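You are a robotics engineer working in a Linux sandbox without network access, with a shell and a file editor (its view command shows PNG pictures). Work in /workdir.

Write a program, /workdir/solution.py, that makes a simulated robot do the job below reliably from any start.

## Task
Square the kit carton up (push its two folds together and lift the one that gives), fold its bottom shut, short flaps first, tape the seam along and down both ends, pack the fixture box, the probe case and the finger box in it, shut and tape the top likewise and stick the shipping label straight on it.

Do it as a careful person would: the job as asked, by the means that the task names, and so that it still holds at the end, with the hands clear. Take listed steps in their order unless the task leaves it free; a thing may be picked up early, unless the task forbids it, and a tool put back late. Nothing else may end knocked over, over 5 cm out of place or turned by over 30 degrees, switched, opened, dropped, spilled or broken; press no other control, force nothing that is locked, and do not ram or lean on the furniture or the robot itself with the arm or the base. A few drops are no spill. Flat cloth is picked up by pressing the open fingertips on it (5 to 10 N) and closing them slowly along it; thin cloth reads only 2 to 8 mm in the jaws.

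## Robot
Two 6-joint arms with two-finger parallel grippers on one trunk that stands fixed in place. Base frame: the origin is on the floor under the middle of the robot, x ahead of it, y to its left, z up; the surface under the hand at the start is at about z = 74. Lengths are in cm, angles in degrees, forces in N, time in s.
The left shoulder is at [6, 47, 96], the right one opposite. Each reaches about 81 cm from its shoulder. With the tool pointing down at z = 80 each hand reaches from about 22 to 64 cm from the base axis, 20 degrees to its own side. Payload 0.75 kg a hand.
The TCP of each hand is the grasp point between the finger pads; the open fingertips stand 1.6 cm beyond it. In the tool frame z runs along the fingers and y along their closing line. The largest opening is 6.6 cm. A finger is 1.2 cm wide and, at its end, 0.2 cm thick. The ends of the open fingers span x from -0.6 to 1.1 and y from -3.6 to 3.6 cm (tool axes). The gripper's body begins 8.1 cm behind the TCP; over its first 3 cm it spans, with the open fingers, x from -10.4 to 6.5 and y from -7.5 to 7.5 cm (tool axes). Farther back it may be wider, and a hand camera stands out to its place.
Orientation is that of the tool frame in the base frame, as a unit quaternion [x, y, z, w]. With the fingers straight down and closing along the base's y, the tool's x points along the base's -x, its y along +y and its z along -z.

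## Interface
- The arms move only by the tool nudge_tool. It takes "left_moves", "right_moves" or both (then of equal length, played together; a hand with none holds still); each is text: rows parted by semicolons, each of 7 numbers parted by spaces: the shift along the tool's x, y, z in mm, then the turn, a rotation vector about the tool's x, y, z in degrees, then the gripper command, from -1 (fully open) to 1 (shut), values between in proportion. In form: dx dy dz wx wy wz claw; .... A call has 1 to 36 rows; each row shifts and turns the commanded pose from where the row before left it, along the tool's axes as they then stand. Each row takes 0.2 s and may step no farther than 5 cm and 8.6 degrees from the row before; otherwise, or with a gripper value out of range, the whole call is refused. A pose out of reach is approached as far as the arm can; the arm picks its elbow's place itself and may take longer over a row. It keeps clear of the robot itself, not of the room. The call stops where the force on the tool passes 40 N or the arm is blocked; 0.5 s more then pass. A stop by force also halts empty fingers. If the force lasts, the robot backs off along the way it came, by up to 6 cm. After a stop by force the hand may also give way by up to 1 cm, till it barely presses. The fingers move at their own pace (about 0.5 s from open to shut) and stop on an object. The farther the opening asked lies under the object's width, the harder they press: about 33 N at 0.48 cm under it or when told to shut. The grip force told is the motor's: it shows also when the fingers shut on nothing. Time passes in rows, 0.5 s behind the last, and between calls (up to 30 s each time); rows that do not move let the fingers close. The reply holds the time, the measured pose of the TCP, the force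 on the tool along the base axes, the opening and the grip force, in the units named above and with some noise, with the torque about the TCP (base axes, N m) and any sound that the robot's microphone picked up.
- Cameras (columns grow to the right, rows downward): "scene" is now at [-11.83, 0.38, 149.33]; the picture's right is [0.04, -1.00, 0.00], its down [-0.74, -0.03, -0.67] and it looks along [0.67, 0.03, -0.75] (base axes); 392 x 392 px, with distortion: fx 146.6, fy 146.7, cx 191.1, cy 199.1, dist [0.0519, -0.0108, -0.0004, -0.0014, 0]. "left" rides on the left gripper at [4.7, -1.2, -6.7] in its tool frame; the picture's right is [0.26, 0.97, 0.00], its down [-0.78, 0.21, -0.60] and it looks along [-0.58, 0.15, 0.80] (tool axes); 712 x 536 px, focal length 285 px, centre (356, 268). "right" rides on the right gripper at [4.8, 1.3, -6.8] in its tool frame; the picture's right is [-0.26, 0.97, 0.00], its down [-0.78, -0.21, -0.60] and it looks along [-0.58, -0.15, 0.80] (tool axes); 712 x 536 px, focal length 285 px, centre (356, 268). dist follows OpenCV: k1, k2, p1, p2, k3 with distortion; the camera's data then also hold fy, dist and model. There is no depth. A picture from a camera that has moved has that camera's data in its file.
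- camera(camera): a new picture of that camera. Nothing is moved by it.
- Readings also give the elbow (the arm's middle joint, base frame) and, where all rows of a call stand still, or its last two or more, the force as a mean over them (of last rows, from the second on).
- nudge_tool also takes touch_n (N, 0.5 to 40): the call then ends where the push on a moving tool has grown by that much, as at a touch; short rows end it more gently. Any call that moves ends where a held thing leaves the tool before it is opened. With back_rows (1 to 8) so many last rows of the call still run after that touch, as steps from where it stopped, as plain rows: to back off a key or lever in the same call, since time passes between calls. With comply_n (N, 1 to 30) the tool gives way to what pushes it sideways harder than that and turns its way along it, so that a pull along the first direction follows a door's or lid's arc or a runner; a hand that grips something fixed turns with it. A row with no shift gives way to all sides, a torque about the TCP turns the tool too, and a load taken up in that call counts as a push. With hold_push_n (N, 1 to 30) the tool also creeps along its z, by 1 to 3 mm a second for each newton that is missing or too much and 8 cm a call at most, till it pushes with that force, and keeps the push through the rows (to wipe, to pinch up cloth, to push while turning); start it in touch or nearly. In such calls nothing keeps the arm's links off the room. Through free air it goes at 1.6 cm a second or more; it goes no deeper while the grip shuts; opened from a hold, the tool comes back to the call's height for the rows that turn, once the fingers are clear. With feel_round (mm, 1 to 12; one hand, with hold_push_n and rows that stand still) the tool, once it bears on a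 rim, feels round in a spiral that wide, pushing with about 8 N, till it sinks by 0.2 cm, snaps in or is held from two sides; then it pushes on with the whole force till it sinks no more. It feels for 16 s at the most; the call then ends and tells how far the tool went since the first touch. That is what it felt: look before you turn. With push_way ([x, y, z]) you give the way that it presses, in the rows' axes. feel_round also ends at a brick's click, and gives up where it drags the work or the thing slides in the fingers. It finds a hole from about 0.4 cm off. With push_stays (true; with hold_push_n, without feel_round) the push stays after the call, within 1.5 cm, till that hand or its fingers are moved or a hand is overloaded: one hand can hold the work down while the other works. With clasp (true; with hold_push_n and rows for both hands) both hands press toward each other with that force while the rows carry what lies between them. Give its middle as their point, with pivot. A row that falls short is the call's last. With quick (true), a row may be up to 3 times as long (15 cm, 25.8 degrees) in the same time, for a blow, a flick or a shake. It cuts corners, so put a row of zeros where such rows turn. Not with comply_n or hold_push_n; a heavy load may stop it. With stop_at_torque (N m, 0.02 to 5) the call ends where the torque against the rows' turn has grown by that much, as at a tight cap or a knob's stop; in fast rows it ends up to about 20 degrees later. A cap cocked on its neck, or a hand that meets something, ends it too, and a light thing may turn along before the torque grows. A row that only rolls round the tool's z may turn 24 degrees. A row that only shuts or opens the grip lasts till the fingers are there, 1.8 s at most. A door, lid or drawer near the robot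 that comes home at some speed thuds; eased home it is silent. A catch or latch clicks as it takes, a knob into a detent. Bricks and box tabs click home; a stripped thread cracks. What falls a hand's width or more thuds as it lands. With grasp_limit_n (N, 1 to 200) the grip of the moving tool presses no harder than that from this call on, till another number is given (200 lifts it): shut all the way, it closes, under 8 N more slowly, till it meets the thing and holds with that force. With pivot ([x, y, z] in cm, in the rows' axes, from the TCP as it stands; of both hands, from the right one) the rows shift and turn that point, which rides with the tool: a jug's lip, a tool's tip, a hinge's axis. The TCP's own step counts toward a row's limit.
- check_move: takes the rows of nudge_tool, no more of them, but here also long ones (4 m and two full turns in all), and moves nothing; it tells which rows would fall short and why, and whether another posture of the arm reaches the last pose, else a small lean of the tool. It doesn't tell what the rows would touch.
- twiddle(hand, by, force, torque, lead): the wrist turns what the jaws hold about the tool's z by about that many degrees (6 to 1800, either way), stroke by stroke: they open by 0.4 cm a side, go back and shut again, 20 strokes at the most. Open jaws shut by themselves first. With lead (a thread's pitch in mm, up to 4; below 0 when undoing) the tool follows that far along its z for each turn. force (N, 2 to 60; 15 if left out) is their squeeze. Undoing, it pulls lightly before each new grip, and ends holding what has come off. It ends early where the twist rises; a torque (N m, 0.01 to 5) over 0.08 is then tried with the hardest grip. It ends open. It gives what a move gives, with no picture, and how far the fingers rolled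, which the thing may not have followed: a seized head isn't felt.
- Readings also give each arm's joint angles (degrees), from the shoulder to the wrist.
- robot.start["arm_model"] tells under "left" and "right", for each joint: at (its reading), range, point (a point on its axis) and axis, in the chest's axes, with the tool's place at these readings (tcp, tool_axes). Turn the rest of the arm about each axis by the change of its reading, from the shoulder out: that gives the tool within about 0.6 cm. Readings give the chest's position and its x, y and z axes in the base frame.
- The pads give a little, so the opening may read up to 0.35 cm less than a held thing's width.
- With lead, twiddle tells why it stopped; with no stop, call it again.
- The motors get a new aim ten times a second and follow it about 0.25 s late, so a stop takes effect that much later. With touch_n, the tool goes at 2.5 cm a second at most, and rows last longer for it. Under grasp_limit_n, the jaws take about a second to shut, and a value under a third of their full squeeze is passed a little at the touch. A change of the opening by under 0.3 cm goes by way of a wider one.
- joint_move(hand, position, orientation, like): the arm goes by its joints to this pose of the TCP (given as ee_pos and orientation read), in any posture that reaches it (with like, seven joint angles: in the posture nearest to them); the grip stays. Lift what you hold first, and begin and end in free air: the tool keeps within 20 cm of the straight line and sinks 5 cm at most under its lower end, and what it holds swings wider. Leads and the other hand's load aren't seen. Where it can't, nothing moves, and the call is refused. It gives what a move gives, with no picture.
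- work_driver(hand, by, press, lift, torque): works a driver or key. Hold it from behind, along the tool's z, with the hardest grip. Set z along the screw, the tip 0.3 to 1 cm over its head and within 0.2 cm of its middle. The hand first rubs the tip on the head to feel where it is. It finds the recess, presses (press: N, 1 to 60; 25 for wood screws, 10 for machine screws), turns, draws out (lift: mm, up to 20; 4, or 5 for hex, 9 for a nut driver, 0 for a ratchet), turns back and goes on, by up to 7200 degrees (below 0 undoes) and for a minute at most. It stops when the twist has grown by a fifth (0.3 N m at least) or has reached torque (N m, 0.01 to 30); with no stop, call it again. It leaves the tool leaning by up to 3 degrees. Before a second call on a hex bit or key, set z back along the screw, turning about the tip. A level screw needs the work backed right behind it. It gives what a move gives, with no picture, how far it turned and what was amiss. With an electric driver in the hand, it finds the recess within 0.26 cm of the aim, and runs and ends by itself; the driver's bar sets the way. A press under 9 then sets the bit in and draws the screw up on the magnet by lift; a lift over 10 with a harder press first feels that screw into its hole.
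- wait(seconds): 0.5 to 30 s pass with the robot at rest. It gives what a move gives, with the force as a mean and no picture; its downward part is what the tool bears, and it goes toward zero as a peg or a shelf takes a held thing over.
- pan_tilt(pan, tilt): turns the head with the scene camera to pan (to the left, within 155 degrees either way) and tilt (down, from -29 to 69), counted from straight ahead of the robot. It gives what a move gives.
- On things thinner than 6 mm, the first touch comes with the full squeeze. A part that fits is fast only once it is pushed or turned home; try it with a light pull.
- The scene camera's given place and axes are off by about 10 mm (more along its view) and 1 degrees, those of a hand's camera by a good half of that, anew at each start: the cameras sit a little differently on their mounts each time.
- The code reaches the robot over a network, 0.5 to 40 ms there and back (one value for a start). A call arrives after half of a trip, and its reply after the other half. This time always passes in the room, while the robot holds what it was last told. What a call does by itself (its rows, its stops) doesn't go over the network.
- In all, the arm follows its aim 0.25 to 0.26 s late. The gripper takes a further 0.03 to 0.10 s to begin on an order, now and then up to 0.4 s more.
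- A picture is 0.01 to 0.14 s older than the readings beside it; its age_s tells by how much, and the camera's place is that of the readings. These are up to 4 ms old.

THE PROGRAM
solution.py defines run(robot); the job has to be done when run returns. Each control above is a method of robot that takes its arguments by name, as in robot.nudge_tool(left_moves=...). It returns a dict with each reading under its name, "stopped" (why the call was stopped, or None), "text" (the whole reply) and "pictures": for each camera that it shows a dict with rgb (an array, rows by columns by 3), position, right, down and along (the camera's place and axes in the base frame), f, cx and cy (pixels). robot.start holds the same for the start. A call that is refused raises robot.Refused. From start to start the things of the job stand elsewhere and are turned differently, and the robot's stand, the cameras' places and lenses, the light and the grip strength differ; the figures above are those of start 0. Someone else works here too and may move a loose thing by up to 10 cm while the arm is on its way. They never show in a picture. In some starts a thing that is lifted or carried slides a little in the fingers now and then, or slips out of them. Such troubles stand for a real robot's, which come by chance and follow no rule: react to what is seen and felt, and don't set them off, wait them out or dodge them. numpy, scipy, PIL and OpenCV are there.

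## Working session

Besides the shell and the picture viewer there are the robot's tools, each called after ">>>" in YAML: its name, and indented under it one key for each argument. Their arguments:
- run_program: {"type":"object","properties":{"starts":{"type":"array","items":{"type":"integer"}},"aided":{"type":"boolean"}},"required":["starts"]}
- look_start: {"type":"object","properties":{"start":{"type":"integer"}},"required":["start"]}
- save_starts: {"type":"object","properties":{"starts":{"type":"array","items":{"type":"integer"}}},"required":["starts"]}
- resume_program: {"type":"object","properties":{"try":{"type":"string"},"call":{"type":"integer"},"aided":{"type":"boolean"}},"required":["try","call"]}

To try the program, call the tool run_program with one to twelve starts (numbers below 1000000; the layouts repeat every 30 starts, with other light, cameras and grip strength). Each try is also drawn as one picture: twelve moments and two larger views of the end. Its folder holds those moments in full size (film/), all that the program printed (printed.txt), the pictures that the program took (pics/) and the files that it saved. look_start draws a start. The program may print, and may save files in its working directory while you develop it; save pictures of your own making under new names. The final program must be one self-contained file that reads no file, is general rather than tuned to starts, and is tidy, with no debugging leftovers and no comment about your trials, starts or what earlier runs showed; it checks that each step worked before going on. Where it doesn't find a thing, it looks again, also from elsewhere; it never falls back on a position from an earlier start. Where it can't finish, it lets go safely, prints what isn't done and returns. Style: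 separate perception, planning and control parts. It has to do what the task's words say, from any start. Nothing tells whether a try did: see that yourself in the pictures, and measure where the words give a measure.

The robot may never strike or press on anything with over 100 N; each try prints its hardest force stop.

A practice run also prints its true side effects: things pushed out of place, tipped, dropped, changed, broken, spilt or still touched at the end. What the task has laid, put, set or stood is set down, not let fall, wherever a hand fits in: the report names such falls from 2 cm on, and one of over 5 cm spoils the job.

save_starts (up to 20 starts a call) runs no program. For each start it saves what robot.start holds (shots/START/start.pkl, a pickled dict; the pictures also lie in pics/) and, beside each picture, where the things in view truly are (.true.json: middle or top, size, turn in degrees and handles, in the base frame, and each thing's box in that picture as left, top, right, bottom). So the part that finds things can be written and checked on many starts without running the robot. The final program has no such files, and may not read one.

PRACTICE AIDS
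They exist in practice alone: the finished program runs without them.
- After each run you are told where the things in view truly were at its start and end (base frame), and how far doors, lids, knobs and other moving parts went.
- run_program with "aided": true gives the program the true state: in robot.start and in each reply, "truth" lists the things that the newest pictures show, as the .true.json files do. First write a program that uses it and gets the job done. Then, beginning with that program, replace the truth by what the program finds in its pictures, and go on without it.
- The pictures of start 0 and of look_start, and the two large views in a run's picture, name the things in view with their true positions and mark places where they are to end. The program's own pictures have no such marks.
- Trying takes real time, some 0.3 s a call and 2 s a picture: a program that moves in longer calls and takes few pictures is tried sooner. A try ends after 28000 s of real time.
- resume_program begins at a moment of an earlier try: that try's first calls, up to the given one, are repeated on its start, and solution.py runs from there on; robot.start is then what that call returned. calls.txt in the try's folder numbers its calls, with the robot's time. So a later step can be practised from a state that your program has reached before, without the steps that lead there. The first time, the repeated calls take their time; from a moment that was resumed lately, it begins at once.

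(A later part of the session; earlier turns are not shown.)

View /workdir/v/a.png

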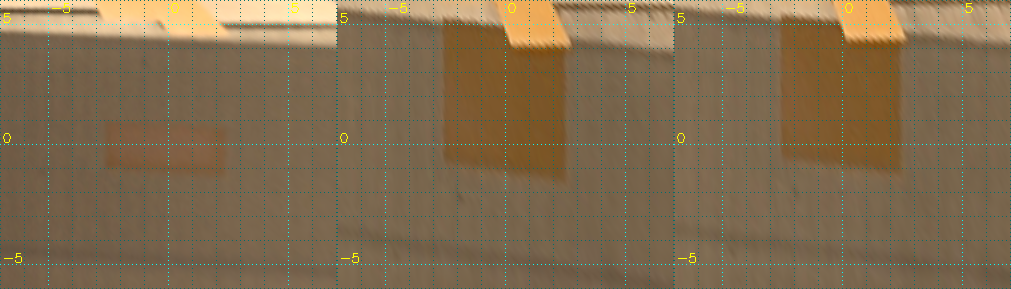

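```bash
cd /workdir && wc -l src/*.py && cat mk.sh && cat src/p6_tape.py
```

```text
   110 src/base0.py
   132 src/base1.py
   160 src/dev.py
   128 src/dev_old.py
    25 src/e1.py
    19 src/e10.py
     9 src/e11.py
    20 src/e12.py
    22 src/e13.py
    46 src/e14.py
    25 src/e15.py
    25 src/e16.py
    21 src/e17.py
    26 src/e18.py
    19 src/e19.py
    11 src/e2.py
    12 src/e20.py
    23 src/e21.py
    18 src/e22.py
    27 src/e23.py
     9 src/e24.py
    15 src/e25.py
    18 src/e26.py
    15 src/e27.py
    16 src/e28.py
    17 src/e29.py
    22 src/e3.py
    24 src/e30.py
    25 src/e4.py
    14 src/e5.py
    18 src/e6.py
    17 src/e7.py
    14 src/e8.py
    19 src/e9.py
    11 src/p0_head.py
    94 src/p1_geometry.py
   131 src/p2_things.py
   268 src/p3_control.py
   188 src/p4a_camera.py
   107 src/p4b_find.py
   176 src/p5_carton.py
   121 src/p6_tape.py
   115 src/p7_pack.py
   227 src/p8_job.py
    43 src/vis0.py
  2602 total
#!/bin/bash
# mk.sh 'python settings' [checkpoint.pkl]   (dev build);  mk.sh final  (plain build)
cd /workdir
if [ "$1" = final ]; then cat src/p[0-9]*.py > solution.py; else
if [ -n "$2" ]; then ST="STATE='$(base64 -w0 $2)'"; else ST="STATE=None"; fi
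(cat src/p[0-9]*.py src/dev.py; echo "$ST"; echo "$1") > solution.py; fi
python3 -m py_compile solution.py
# ======================================================================================
# Planning: taping
# ======================================================================================

GUN_PINCH = frame(GUN_HOLD + 0.3 * Z, pointing(0, 90, 180))  # the hand on the lying gun
NOSE, SWIVEL_POINT = np.array([15.0, -4.0, -2.9]), GUN_HOLD - 0.7 * Z
GUN_GRIP = about(SWIVEL_POINT, Y, -54) @ GUN_PINCH  # with the handle's end against the palm
GUN_GIVE = 0.075  # degrees by which the gun yields in the jaws for each N cm
TAB = 4.4  # how far down the ends the roller goes


def swivel_path(gun):
    """Hand poses that raise the gun's handle while its nose rests on the table.

    Pinched lightly, the handle swivels in along the fingers, where it can't pry them open.
    """
    return [gun @ about(NOSE, Y, 0.7 * angle) @ about(SWIVEL_POINT, Y, -angle) @ GUN_PINCH
            for angle in range(0, 61, 10)]


def hoisted(arm, gun, carton):
    """The hand's pose with the gun drawn in toward the shoulder and hanging higher than the carton."""
    x, y = arm.shoulder[:2] + 37 * unit(apply(gun, GUN_HOLD)[:2] - arm.shoulder[:2])
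    return frame([x, y, TABLE + carton.lid + 22], gun[:3, :3] @ pointing(0, 88, 180))


def gun_axes(tilt):
    """The gun nose down over the seam; at a tilt under 90 its handle leans ahead."""
    return rot(X, tilt - 90) @ np.array([-Z, -Y, -X]).T


def gun_hand(carton, grip, y, z, tilt, force=np.zeros(3)):
    """The hand's pose with the roller's axle at y along the seam and z over the lid, pressing with a force."""
    gun = carton.place @ tip_at([0, y, carton.lid + z], gun_axes(tilt), ROLLER)
    return gun @ about(GUN_HOLD, Z, GUN_GIVE * np.cross(ROLLER - GUN_HOLD, force @ gun[:3, :3])[2]) @ grip


def grasp_gun(m, gun, carton):
    """Pinches the handle, which turns the gun as far as the wrist's range asks for. Gives the gun's new pose."""
    def margin(pose):
        return min(3, *(arm.margin(arm.postures(hand)[0]) for hand in [*swivel_path(pose), hoisted(arm, pose, carton)]))
    arm = m.right
    turns = sorted(range(-20, 10), key=lambda turn: max(-turn, 3 * turn))  # rather away from the leaflet
    gun = max((gun @ about(GUN_HOLD, Z, turn) for turn in turns), key=margin)
    m.set_opening(arm, 5)
    m.travel(RIM, right=[shifted(gun @ GUN_PINCH, 4 * Z), *swivel_path(gun)])
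    m.go(arm, gun @ GUN_PINCH, step=0.7)
    m.settle(arm)
    m.grip(arm, 0)
    if not 1.5 < arm.width < 2.8:
        raise Failure("the tape gun's handle isn't in the jaws")
    return gun


def raise_gun(m, gun, carton):
    """Lifts the gripped gun and holds it nose down before the carton's right end."""
    arm = m.right
    m.grip(arm, 0, grasp_limit_n=8)
    m.go(arm, swivel_path(gun)[1:], step=1.2)
    m.grip(arm, 0, grasp_limit_n=200)
    arm.load = np.r_[GUN_WEIGHT, apply(inv(GUN_GRIP), GUN_MASS_CENTRE)]
    arm.contact = apply(inv(GUN_GRIP), ROLLER)
    m.go(arm, hoisted(arm, gun, carton), step=2, turn=4)
    m.go(arm, arm.swing_to(arm.postures(gun_hand(carton, GUN_GRIP, -16, 4, 100))[0]), step=2, turn=5)
    m.settle(arm)


def return_gun(m, gun, carton):
    arm = m.right
    path = swivel_path(gun)
    m.go(arm, arm.swing_to(arm.postures(hoisted(arm, gun, carton))[0]), step=2, turn=5)
    m.go(arm, [shifted(path[-1], 3 * Z), path[-1]], step=1.5, turn=3)
    arm.load, arm.contact = np.zeros(4), FINGERTIP
    m.grip(arm, 0, grasp_limit_n=8)
    m.go(arm, path[-2::-1], step=1)
    m.grip(arm, 5, grasp_limit_n=200)
    m.go(arm, shifted(arm.goal, 8 * Z), step=1.5)


def lay_tape(m, carton, grip):
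    """Rolls the tape up the right end, along the seam and down the left end, and tips the blade in to cut it.

    On the ends the roller presses only a little harder than the tape needs to take, or the gun would twist in the jaws.
    """
    def at(y, z, slope, tilt, press, pull=1.0, gap=0.0):
        normal, ahead = np.array([0, sin(slope), cos(slope)]), np.array([0, cos(slope), -sin(slope)])
        _, y, z = [0, y, z] + (ROLLER_RADIUS + gap) * normal
        force = carton.place[:3, :3] @ (pull * ahead - press * normal)
        return gun_hand(carton, grip, y, z, tilt, force), force

    def until_heard(sound, values, waypoint):
        m.heard.clear()
        for value in values:
            m.go(right, waypoint(value), step=0.4, turn=3, rest=2)
            if sound in m.heard:
                return value
        return None
    left, right, end = m.left, m.right, HELD_LENGTH
    m.go(right, at(-end, -TAB, -90, 113, 0, 0, 1.5), step=1.5)
    m.settle(right)
    press = (until_heard("rip", np.arange(3, 8, 0.5), lambda press: at(-end, -TAB, -90, 113, press, 0)) or 5) + 0.5
    m.go(right, at(-end, -1, -90, 113, press, 0.5), step=0.3, turn=3, rest=1)
    m.go(right, [at(-end, -0.6, -90, 112, 1), at(-end, 0, -90, 108, 0, gap=0.6),
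                 at(-end, ROLLER_RADIUS + 0.6, -90, 100, 0, gap=0.2), at(0.8 - end, 0, 0, 95, 0, gap=0.6)], step=0.5, turn=3)
    m.go(right, [at(1 - end, 0, 0, 92, 7), at(0, 0, 0, 90, 8)], step=0.5, turn=3)
    aside = carton.place @ tip_at([6.5, 3, carton.lid], pointing(-137, 40), HEEL)  # out of the gun's way
    m.go(left, shifted(left.goal, 2.5 * Z), step=1)
    m.set_opening(left, 0)
    m.go(left, [shifted(aside, 2.5 * Z + 6 * carton.place[:3, 1]), shifted(aside, 2.5 * Z)], step=1.5)
    m.go(left, (aside, -16 * Z), step=0.6, rest=1)
    m.go(right, [at(end - 3, 0, 0, 85, 8), at(end - 1.5, 0, 0, 83, 6), at(end, 0, 0, 80, 1), at(end + 2, 0, 0, 70, 0)],
         step=0.5, turn=3)
    m.go(right, [at(end, -0.8, 90, 42, 0, gap=0.8), at(end, -1.2, 90, 36, 5.7)], step=0.5, turn=3, rest=3)
    m.go(right, at(end, -TAB, 90, 37, 5.7), step=0.4, turn=3)
    tilt = until_heard("snap", range(44, 69, 4), lambda tilt: at(
        end, -TAB, 90, tilt, 5.7, 0, max(0, (gun_axes(tilt) @ (ROLLER - BLADE))[1] - ROLLER_RADIUS)))
    m.go(right, [at(end, 0.5 - TAB, 90, tilt or 68, 0, 0, 1.2), at(end, 4, 90, 70, 0, 0, 1.5)], step=1)
    m.go(right, gun_hand(carton, grip, -12, 5, 90), step=2)
    m.go(left, shifted(left.goal, 4 * Z), step=1)
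```

```bash
cd /workdir && cat src/p0_head.py src/p1_geometry.py src/p2_things.py
```

```text
"""Erects, packs, tapes and labels the kit carton.

Parts: geometry, the things' measures, control, perception, planning.
"""
from dataclasses import dataclass, replace

import cv2
import numpy as np
from scipy.optimize import least_squares
from scipy.spatial.transform import Rotation

# ======================================================================================
# Geometry: poses are 4 x 4 matrices, lengths in cm, angles in degrees, forces in N
# ======================================================================================

X, Y, Z = np.eye(3)
HANDS = ("left", "right")


class Failure(Exception):
    """A step of the job could not be done."""


def unit(v):
    v = np.asarray(v, float)
    return v / np.linalg.norm(v)


def cos(angle):
    return np.cos(np.radians(angle))


def sin(angle):
    return np.sin(np.radians(angle))


def wrap(angle, period=360.0):
    return (angle + period / 2) % period - period / 2


def heading_of(v):
    return np.degrees(np.arctan2(v[1], v[0]))


def rot(axis, angle):
    return cv2.Rodrigues(unit(axis) * np.radians(angle))[0]


def turn_of(R):
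    """Rotation vector of a rotation matrix, in degrees."""
    return Rotation.from_matrix(R).as_rotvec(degrees=True)


def frame(p=(0, 0, 0), R=np.eye(3)):
    T = np.eye(4)
    T[:3, :3], T[:3, 3] = R, p
    return T


def twist(v):
    """Pose from a shift and a rotation vector."""
    return frame(v[:3], cv2.Rodrigues(np.radians(np.asarray(v[3:6], float)))[0])


def inv(T):
    return frame(-T[:3, :3].T @ T[:3, 3], T[:3, :3].T)


def apply(T, points):
    return np.asarray(points, float) @ T[:3, :3].T + T[:3, 3]


def shifted(T, by):
    return frame(by) @ T


def about(point, axis, angle):
    """The motion that turns things about a line."""
    R, point = rot(axis, angle), np.asarray(point, float)
    return frame(point - R @ point, R)


def between(A, B, s):
    turn = twist(np.r_[0, 0, 0, s * turn_of(A[:3, :3].T @ B[:3, :3])])
    return frame(A[:3, 3] + s * (B[:3, 3] - A[:3, 3]), A[:3, :3] @ turn[:3, :3])


def distance(A, B):
    """Shift and turn that part two poses."""
    return np.linalg.norm(A[:3, 3] - B[:3, 3]), np.linalg.norm(turn_of(A[:3, :3].T @ B[:3, :3]))


def pointing(heading, dip, roll=0.0):
    """Tool axes: the fingers head that way and dip below the level; at roll 0 they close level."""
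    return rot(Z, heading) @ rot(Y, dip - 90) @ np.diag([-1.0, 1.0, -1.0]) @ rot(Z, roll)


FINGERTIP = np.array([0.0, 0.0, 1.6])


def tip_at(point, R, part=FINGERTIP):
    """The tool pose with axes R that puts a part of the hand at the point."""
    return frame(np.asarray(point, float) - R @ np.asarray(part, float), R)


# ======================================================================================
# The things: their measures and shapes
# ======================================================================================

TABLE = 74.0
HALF_LENGTH, HALF_WIDTH, CARD, FLAP = 12.0, 8.5, 0.35, 8.5  # the carton's inside, its card and its flaps
LONG_HINGE, SHORT_HINGE = 5.07, 4.7  # from the walls' middle
FLOOR = 0.8  # of the upright carton, over the table
FLAT, SQUARE = 2.0, 88.0  # angles between the carton's walls
LYING, BOTTOM_UP, UPRIGHT = 0, 1, 3  # quarter turns from lying with the bottom toward the robot

# The tape gun's frame has x toward its nose and z along the roll's axle.
ROLL, ROLL_RADIUS, HALF_TAPE = np.array([3.6, 0.9, 0]), 5.43, 2.4
ROLLER, ROLLER_RADIUS, BLADE = np.array([14.15, -5.1, 0]), 1.2, np.array([12.8, -2.7, 0])
HANDLE, HANDLE_SIZE = np.array([-8.95, -1.65, 0]), np.array([12.7, 2, 3])
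GUN_HOLD = np.array([-4.6, -1.65, 0])  # on the handle, next to the roll
GUN_WEIGHT, GUN_MASS_CENTRE = 3.3, np.array([2.0, 0, 0])

# The two faces that meet at each edge of a block
SIDE_A, SIDE_B = np.array([(np.eye(3)[a] * s, np.eye(3)[(a + 1) % 3] * t)
                           for a in range(3) for s in (-1, 1) for t in (-1, 1)]).transpose(1, 0, 2)


def on_table(x, y, heading=0.0):
    return frame([x, y, TABLE], rot(Z, heading))


@dataclass(frozen=True)
class Carton:
    """Where the carton stands and how it is folded."""

    place: np.ndarray  # a frame on the table under its middle, with y along the seam
    turns: int = LYING
    shear: float = FLAT
    bottom: tuple = (0, 0, 0, 0)  # the flaps' angles, counted inward: front, back, left, right
    top: tuple = (0, 0, 0, 0)

    @property
    def middle(self):
        """The height of the walls' middle over the table."""
        return {BOTTOM_UP: LONG_HINGE + FLAP, UPRIGHT: LONG_HINGE + CARD / 2}.get(self.turns, CARD + HALF_WIDTH * sin(self.shear))

    @property
    def lid(self):
        """The height of the upper flaps when they are shut."""
        return self.middle + LONG_HINGE + CARD / 2

    @property
    def upper(self):
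        """The angles of the upper flaps: near, far, left, right."""
        return self.bottom if self.turns == BOTTOM_UP else (self.top[1], self.top[0], *self.top[2:])

    def folded(self, long, short):
        """The carton with its upper flaps at these angles."""
        return replace(self, **{"bottom" if self.turns == BOTTOM_UP else "top": (long, long, short, short)})

    def changed(self, by):
        """The carton shifted along its x and y, turned, sheared and with its flaps bent by twelve numbers."""
        return Carton(self.place @ frame([by[0], by[1], 0], rot(Z, by[2])), self.turns, self.shear + by[3],
                      tuple(self.bottom + by[4:8]), tuple(self.top + by[8:12]))

    def blocks(self):
        """Its walls and flaps, each as a pose and half sizes."""
        across = HALF_WIDTH * np.array([sin(self.shear), cos(self.shear), 0])
        body = self.place @ frame(self.middle * Z, rot(Y, 90 * (self.turns + 1)))
        walls = [(across, Y), (-across, -Y), (HALF_LENGTH * Y, -unit(across)), (-HALF_LENGTH * Y, unit(across))]
        blocks = []
        for k, (middle, along) in enumerate(walls):
            half, hinge = (HALF_LENGTH, LONG_HINGE) if k < 2 else (HALF_WIDTH, SHORT_HINGE)
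            out = np.array([along[1], -along[0], 0])
            wall = body @ frame(middle + CARD / 2 * out, np.array([out, along, Z]).T)
            blocks.append((wall, (CARD / 2, half, hinge)))
            for end, angles in ((-1, self.bottom), (1, self.top)):
                flap = wall @ frame(end * hinge * Z, rot(Y, -end * angles[k])) @ frame(end * FLAP / 2 * Z)
                blocks.append((flap, (CARD / 2, half - CARD, FLAP / 2)))
        return blocks

    def holds(self, points):
        """Whether points lie over the standing carton's footprint."""
        return (abs(apply(inv(self.place), points)[..., :2]) < (HALF_WIDTH, HALF_LENGTH)).all(-1)


def block_edges(size, middle):
    """Each edge as its two ends, short of the corners, and the normals of the two faces that meet there."""
    ends = [middle + (SIDE_A + SIDE_B + end * np.cross(SIDE_A, SIDE_B)) * size / 2 for end in (-0.85, 0.85)]
    return np.stack([*ends, SIDE_A, SIDE_B], 1)


def ring(middle, radius, first=0):
    return np.add(middle, [[radius * cos(angle), radius * sin(angle), 0] for angle in range(first, first + 360, 30)])


def rim_edges(middle, radius):
    """The edges of a drum that is as wide as the tape."""
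    return np.concatenate([np.stack([ring(middle + HALF_TAPE * face, radius, -10), ring(middle + HALF_TAPE * face, radius, 10),
                                     ring(0, 1), np.tile(face, (12, 1))], 1) for face in (Z, -Z)])


@dataclass(frozen=True, eq=False)
class Thing:
    """A loose thing as the cameras know it."""

    name: str
    size: np.ndarray
    height: float  # of its frame, when it is at rest
    edges: np.ndarray
    spots: dict  # for each of its colours, points that have it
    period: float = 180.0  # the turn after which it looks the same


def plain_box(name, size, colour, above=0.0):
    size = np.array(size, float)
    spots = size * [[x, y, 0.5] for x in (-0.38, -0.13, 0.13, 0.38) for y in (-0.35, 0, 0.35)]
    return Thing(name, size, TABLE + above + size[2] / 2, block_edges(size, 0), {colour: spots})


def drum_edges(origin=0):
    return np.concatenate([rim_edges(ROLL - origin, ROLL_RADIUS), rim_edges(ROLLER - origin, ROLLER_RADIUS)])


PROBE_CASE = plain_box("probe case", (10.5, 4.2, 2.8), "orange")
FINGER_BOX = plain_box("finger box", (8, 5, 3.4), "white")
FIXTURE_BOX = plain_box("fixture box", (9.5, 5.5, 4.5), "blue")
LABEL = plain_box("shipping label", (11.4, 7.6, 0), "white", 7.5)
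GUN = Thing("tape gun", HANDLE_SIZE, TABLE + 2.9, np.concatenate([block_edges(HANDLE_SIZE, HANDLE), drum_edges()]),
            {"red": np.linspace(HANDLE - 4 * X, HANDLE + 6 * X, 11), "amber": ring(ROLL + 1.7 * Z, 4.7)}, 360)
HELD_GUN = replace(GUN, edges=drum_edges(GUN_HOLD), spots={  # its drums from the tape's side; its frame lies in the jaws
    "amber": [[x, y, z] for x, y in ((1, -3.9), (3.6, -4.5), (6.2, -3.9), (13.3, -6), (14.1, -6.3))
              for z in (-1.8, 0, 1.8)] - GUN_HOLD})
```

```bash
cd /workdir && cat src/p3_control.py
```

```text
# ======================================================================================
# Control: the arms' model and the motion commands
# ======================================================================================

JOINTS = [0, 1, 3, 4, 5, 6]
STIFFNESS = np.array([86, 200, 160, 49, 49, 45])  # N m per radian
FRICTION = np.array([0.35, 0.6, 0.6, 0.23, 0.22, 0.4])  # degrees that a moving joint trails
SAG = np.array([0, 0.16, 0.15, 0.8, 0.5, 0])  # degrees per N m of the arm's own weight
OPEN_WIDTH = 6.6
REACH = 58.5  # from shoulder to wrist, with the elbow still bent


class Arm:
    """Kinematics, calibration and servo state of one arm. Its poses are true poses."""

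    def __init__(self, name, start):
        model = start["arm_model"][name]
        chest = frame(start["chest position"], np.array(start["chest axes"]).T)
        self.name = name
        self.side = 1 if name == "left" else -1
        self.rest = np.array(model["at"])[JOINTS]
        self.limits = np.array(model["range"])[JOINTS]
        self.points = apply(chest, np.array(model["point"])[JOINTS])
        self.axes = np.array([chest[:3, :3] @ unit(model["axis"][j]) for j in JOINTS])
        self.tool = chest @ frame(model["tcp"], Rotation.from_matrix(np.array(model["tool_axes"]).T).as_matrix())
        upright, joints, _ = self.chain(np.zeros(6))
        self.shoulder, self.upper_arm = joints[1], joints[2] - joints[1]
        self.forearm, self.hand_length = joints[4, 2] - joints[2, 2], upright[2, 3] - joints[4, 2]
        self.offset = np.zeros(6)  # true joint angles less their readings
        self.lean = np.eye(4)  # how the whole arm stands off its given place
        self.read(start)
        self.sent = self.reading  # the robot's commanded pose
        self.goal = self.pose
        self.goal_angles = self.angles
        self.push = np.zeros(3)  # force that the hand is to exert
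        self.contact = FINGERTIP  # where it acts, in the tool frame
        self.load = np.zeros(4)  # weight of what is held, and where it acts in the tool frame
        self.slack = np.zeros(6)  # way that each joint last moved
        self.trim = np.zeros(6)
        self.claw = -1.0

    def read(self, reply):
        def get(key):
            return np.array(reply[f"{self.name}_{key}"])
        self.reading = frame(get("ee_pos"), Rotation.from_quat(get("orientation")).as_matrix())
        self.motors = get("joint angles")[JOINTS]
        self.force, self.width = get("force"), float(get("gripper_width"))

    @property
    def angles(self):
        return self.motors + self.offset

    @property
    def pose(self):
        return self.correction(self.motors) @ self.reading

    def off_goal(self, part=FINGERTIP):
        """How far a part of the hand stands off its goal."""
        return apply(self.pose, part) - apply(self.goal, part)

    def correction(self, motors):
        """The motion from a pose as read to the true pose."""
        return self.forward(motors + self.offset) @ inv(self.chain(motors)[0])

    def chain(self, q):
        """Tool pose, and a point and the direction of each joint's axis, by the robot's own model."""
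        T, points, axes = np.eye(4), np.empty((6, 3)), np.empty((6, 3))
        for j in range(6):
            points[j], axes[j] = apply(T, self.points[j]), T[:3, :3] @ self.axes[j]
            T = T @ about(self.points[j], self.axes[j], q[j] - self.rest[j])
        return T @ self.tool, points, axes

    def forward(self, q):
        return self.lean @ self.chain(q)[0]

    def postures(self, goal):
        """The two sets of joint angles, with the wrist bent either way, that bring the tool nearest to a pose."""
        goal = inv(self.lean) @ goal
        wrist = goal[:3, 3] - self.hand_length * goal[:3, 2] - self.shoulder
        swing, span = heading_of(wrist), np.linalg.norm(wrist)
        upper, fore = np.linalg.norm(self.upper_arm), self.forearm
        elbow = np.degrees(np.arccos(np.clip((span ** 2 - upper ** 2 - fore ** 2) / (2 * upper * fore), -1, 1)))
        pitch = np.degrees(np.arccos(wrist[2] / span)) - heading_of([upper + fore * cos(elbow), fore * sin(elbow)])
        crook = heading_of(self.upper_arm[[2, 0]])
        R = (rot(Z, swing) @ rot(Y, pitch + elbow)).T @ goal[:3, :3]
        roll, bend = heading_of(R[:, 2]), np.degrees(np.arccos(np.clip(R[2, 2], -1, 1)))
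        spin = heading_of((rot(Y, -bend) @ rot(Z, -roll) @ R)[:, 0])
        way = -self.side
        return [wrap(np.array([way * swing, pitch - crook, elbow + crook, way * roll + flip, bend * sign, way * spin + flip]))
                for flip, sign in ((0, 1), (180, -1))]

    def inverse(self, goal, q):
        """The joint angles for a pose that lie nearest to q."""
        return min((q + wrap(other - q) for other in self.postures(goal)), key=lambda other: abs(other - q).sum())

    def margin(self, q):
        """Degrees to the nearest joint limit, stretched elbow or straight wrist."""
        motors = q - self.offset
        return min(*(motors - self.limits[:, 0]), *(self.limits[:, 1] - motors), q[2] - 15, abs(q[4]))

    def lead(self, q, push):
        """How far the motors' aim must lie off q to bear weight and friction and exert the push."""
        T, points, axes = self.chain(q)

        def torques(point, force, last=5):
            return (np.cross(point - points, force) * axes).sum(1) / 100 * (np.arange(6) <= last)
        weight = (torques((points[1] + points[2]) / 2, 7.8 * Z, 1) + torques((points[2] + points[4]) / 2, 6.9 * Z, 2)
                  + torques(apply(T, [-0.5, 0, -12]), 7.8 * Z))
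        outer = torques(apply(T, self.contact), push) + torques(apply(T, self.load[1:]), self.load[0] * Z)
        return SAG * weight + np.degrees(outer / STIFFNESS) + FRICTION * self.slack + self.trim

    def aim(self, q, push):
        """The motors' aim for true angles q, kept within their range."""
        return np.clip(q - self.offset + self.lead(q, push), self.limits[:, 0] + 0.3, self.limits[:, 1] - 0.3)

    def row(self, goal, push):
        """Advances the goal and gives the row that commands it."""
        q = self.inverse(goal, self.goal_angles)
        self.slack = np.clip(self.slack + (q - self.goal_angles) / 0.15, -1, 1)
        self.goal, self.goal_angles, self.push = goal, q, push
        aim = self.chain(self.aim(q, push))[0]
        shift, turn = distance(self.sent, aim)
        step = inv(self.sent) @ between(self.sent, aim, min(1, 4.9 / (shift + 1e-9), 8.5 / (turn + 1e-9)))
        numbers = np.r_[10 * step[:3, 3], turn_of(step[:3, :3])].round(3)
        self.sent = self.sent @ twist(np.r_[numbers[:3] / 10, numbers[3:]])
        return " ".join(f"{v:.3f}" for v in [*numbers, self.claw])

    def posture_for(self, path):
        """The joint angles at the start of a path from which it is followed most safely."""
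        def merit(q):
            least = self.margin(q)
            start = q
            for A, B in zip(path, path[1:]):
                count = int(max(np.divide(distance(A, B), (3, 6)))) + 1
                for k in range(count):
                    q = self.inverse(between(A, B, (k + 1) / count), q)
                    least = min(least, self.margin(q))
            return min(least, 15) - 5 * (start[4] * self.goal_angles[4] < 0)
        return max(self.postures(path[0]), key=merit)

    def raised(self, pose, height):
        """The pose lifted to at least that height, and drawn in if it would be out of reach there."""
        pose = shifted(pose, max(0, height - pose[2, 3]) * Z)
        wrist = pose[:3, 3] - self.hand_length * pose[:3, 2] - self.shoulder
        excess = np.linalg.norm(wrist[:2]) - np.sqrt(max(REACH ** 2 - wrist[2] ** 2, 0))
        return shifted(pose, -max(0, excess) * unit(wrist * [1, 1, 0]))

    def swing_to(self, end):
        """A path that runs straight in the joints' angles."""
        start = self.goal_angles
        count = int(abs(end - start).max() / 2) + 1
        path = [self.forward(start + (end - start) * k / count) for k in range(count + 1)]
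        kept = path[:1]
        for pose, after in zip(path[1:], path[2:]):
            if max(np.divide(distance(kept[-1], after), (3, 6))) > 1:
                kept.append(pose)
        return kept[1:] + path[-1:]

    def restart(self):
        """Takes up the place where a stopped call left the hand."""
        self.sent, self.goal, self.goal_angles = self.reading, self.pose, self.angles
        self.push, self.slack, self.trim = np.zeros(3), np.zeros(6), np.zeros(6)


class Motion:
    """Moves the hands along paths of poses and keeps the readings up to date."""

    def __init__(self, robot):
        self.robot = robot
        self.arms = {name: Arm(name, robot.start) for name in HANDS}
        self.left, self.right = self.arms["left"], self.arms["right"]
        self.heard = []  # sounds since the list was last emptied

    def call(self, control, **arguments):
        try:
            reply = getattr(self.robot, control)(**arguments)
        except self.robot.Refused as refusal:
            raise Failure(f"the robot refused a move ({refusal})") from refusal
        for arm in self.arms.values():
            arm.read(reply)
        self.heard += [sound for line in reply["text"].splitlines() if line.startswith("heard:")
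                       for sound in line[6:].replace(",", " ").split()]
        return reply

    def jump(self, arm, q):
        """Moves an arm by its joints, which also makes the robot's commanded pose known. Needs free air."""
        arm.restart()
        motors = arm.aim(q, np.zeros(3))
        arm.sent, arm.goal, arm.goal_angles = arm.chain(motors)[0], arm.forward(q), q
        self.call("joint_move", hand=arm.name, position=arm.sent[:3, 3].tolist(), like=np.insert(motors, 2, 0).tolist(),
                  orientation=Rotation.from_matrix(arm.sent[:3, :3]).as_quat().tolist())

    def travel(self, height, **paths):
        """Brings hands, up and over at that height above the table, to the starts of the paths that they follow next."""
        height += TABLE
        ends = {}
        for name, path in paths.items():
            arm = self.arms[name]
            path = [w[0] if isinstance(w, tuple) else w for w in (path if isinstance(path, list) else [path])]
            ends[name] = path[0], arm.posture_for([arm.raised(path[0], height)] + path)
        self.move(**{name: self.arms[name].raised(self.arms[name].goal, height) for name in paths})
        for name, (_, q) in ends.items():
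            if q[4] * self.arms[name].goal_angles[4] < 0:
                self.jump(self.arms[name], q)
        self.move(**{name: self.arms[name].swing_to(q) for name, (_, q) in ends.items()})
        self.move(**{name: first for name, (first, _) in ends.items()}, step=2)
        self.settle(*(self.arms[name] for name in paths))

    def move(self, left=None, right=None, step=3.0, turn=6.0, rest=0, **options):
        """Plays the hands' paths together; fails if the robot stops on the way.

        A path is a waypoint or a list of them; a waypoint is a pose, or a pose and the force to exert there.
        """
        paths = {}
        for arm, path in ((self.left, left), (self.right, right)):
            if path is not None:
                path = path if isinstance(path, list) else [path]
                paths[arm] = [(arm.goal, arm.push)] + [w if isinstance(w, tuple) else (w, np.zeros(3)) for w in path]
        ticks = []
        for i in range(1, max(map(len, paths.values()))):
            legs = {arm: (path[min(i, len(path)) - 1], path[min(i, len(path) - 1)]) for arm, path in paths.items()}
            count = max(max(*np.divide(distance(A, B), (step, turn)), np.linalg.norm(np.subtract(f, g)) / 5)
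                        for (A, f), (B, g) in legs.values())
            for s in np.linspace(0, 1, max(1, int(np.ceil(count - 1e-6))) + 1)[1:]:
                ticks.append({arm: (between(A, B, s), (1 - s) * np.asarray(f) + s * np.asarray(g))
                              for arm, ((A, f), (B, g)) in legs.items()})
        ticks += ticks[-1:] * rest
        for first in range(0, len(ticks), 36):
            rows = {f"{arm.name}_moves": "; ".join(arm.row(*tick[arm]) for tick in ticks[first:first + 36])
                    for arm in paths}
            reply = self.call("nudge_tool", **rows, **options)
            if reply["stopped"]:
                for arm in paths:
                    arm.restart()
                raise Failure(f"a move was stopped ({reply['stopped']})")

    def go(self, arm, path, **options):
        self.move(**{arm.name: path}, **options)

    def play(self, *stages, **options):
        """Moves both hands through stages, each a pair of waypoints."""
        self.move(*map(list, zip(*stages)), **options)

    def set_opening(self, arm, width):
        """The opening that the fingers take with the hand's next move."""
        arm.claw = float(np.clip(1 - 2 * width / OPEN_WIDTH, -1, 1))

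    def grip(self, arm, width, **options):
        self.set_opening(arm, width)
        self.go(arm, (arm.goal, arm.push), rest=3, **options)

    def settle(self, *arms, within=0.2):
        """Trims out what the servo model misses, so that free hands stand at their goals."""
        for _ in range(4):
            off = [arm for arm in arms if max(np.divide(distance(arm.pose, arm.goal), (1, 5))) > within]
            if not off:
                return
            for arm in off:
                error = arm.goal_angles - arm.inverse(arm.pose, arm.goal_angles)
                way = np.sign(error) * (abs(error) > 0.1)
                arm.trim += np.where(way * arm.slack < 0, 0.5, 1.0) * np.clip(error, -3, 3) * abs(way)
                arm.slack = np.where(way != 0, way, arm.slack)
            self.move(**{arm.name: arm.goal for arm in off}, rest=1)

    def picture(self, camera):
        return self.robot.camera(camera=camera)["pictures"][camera]
```

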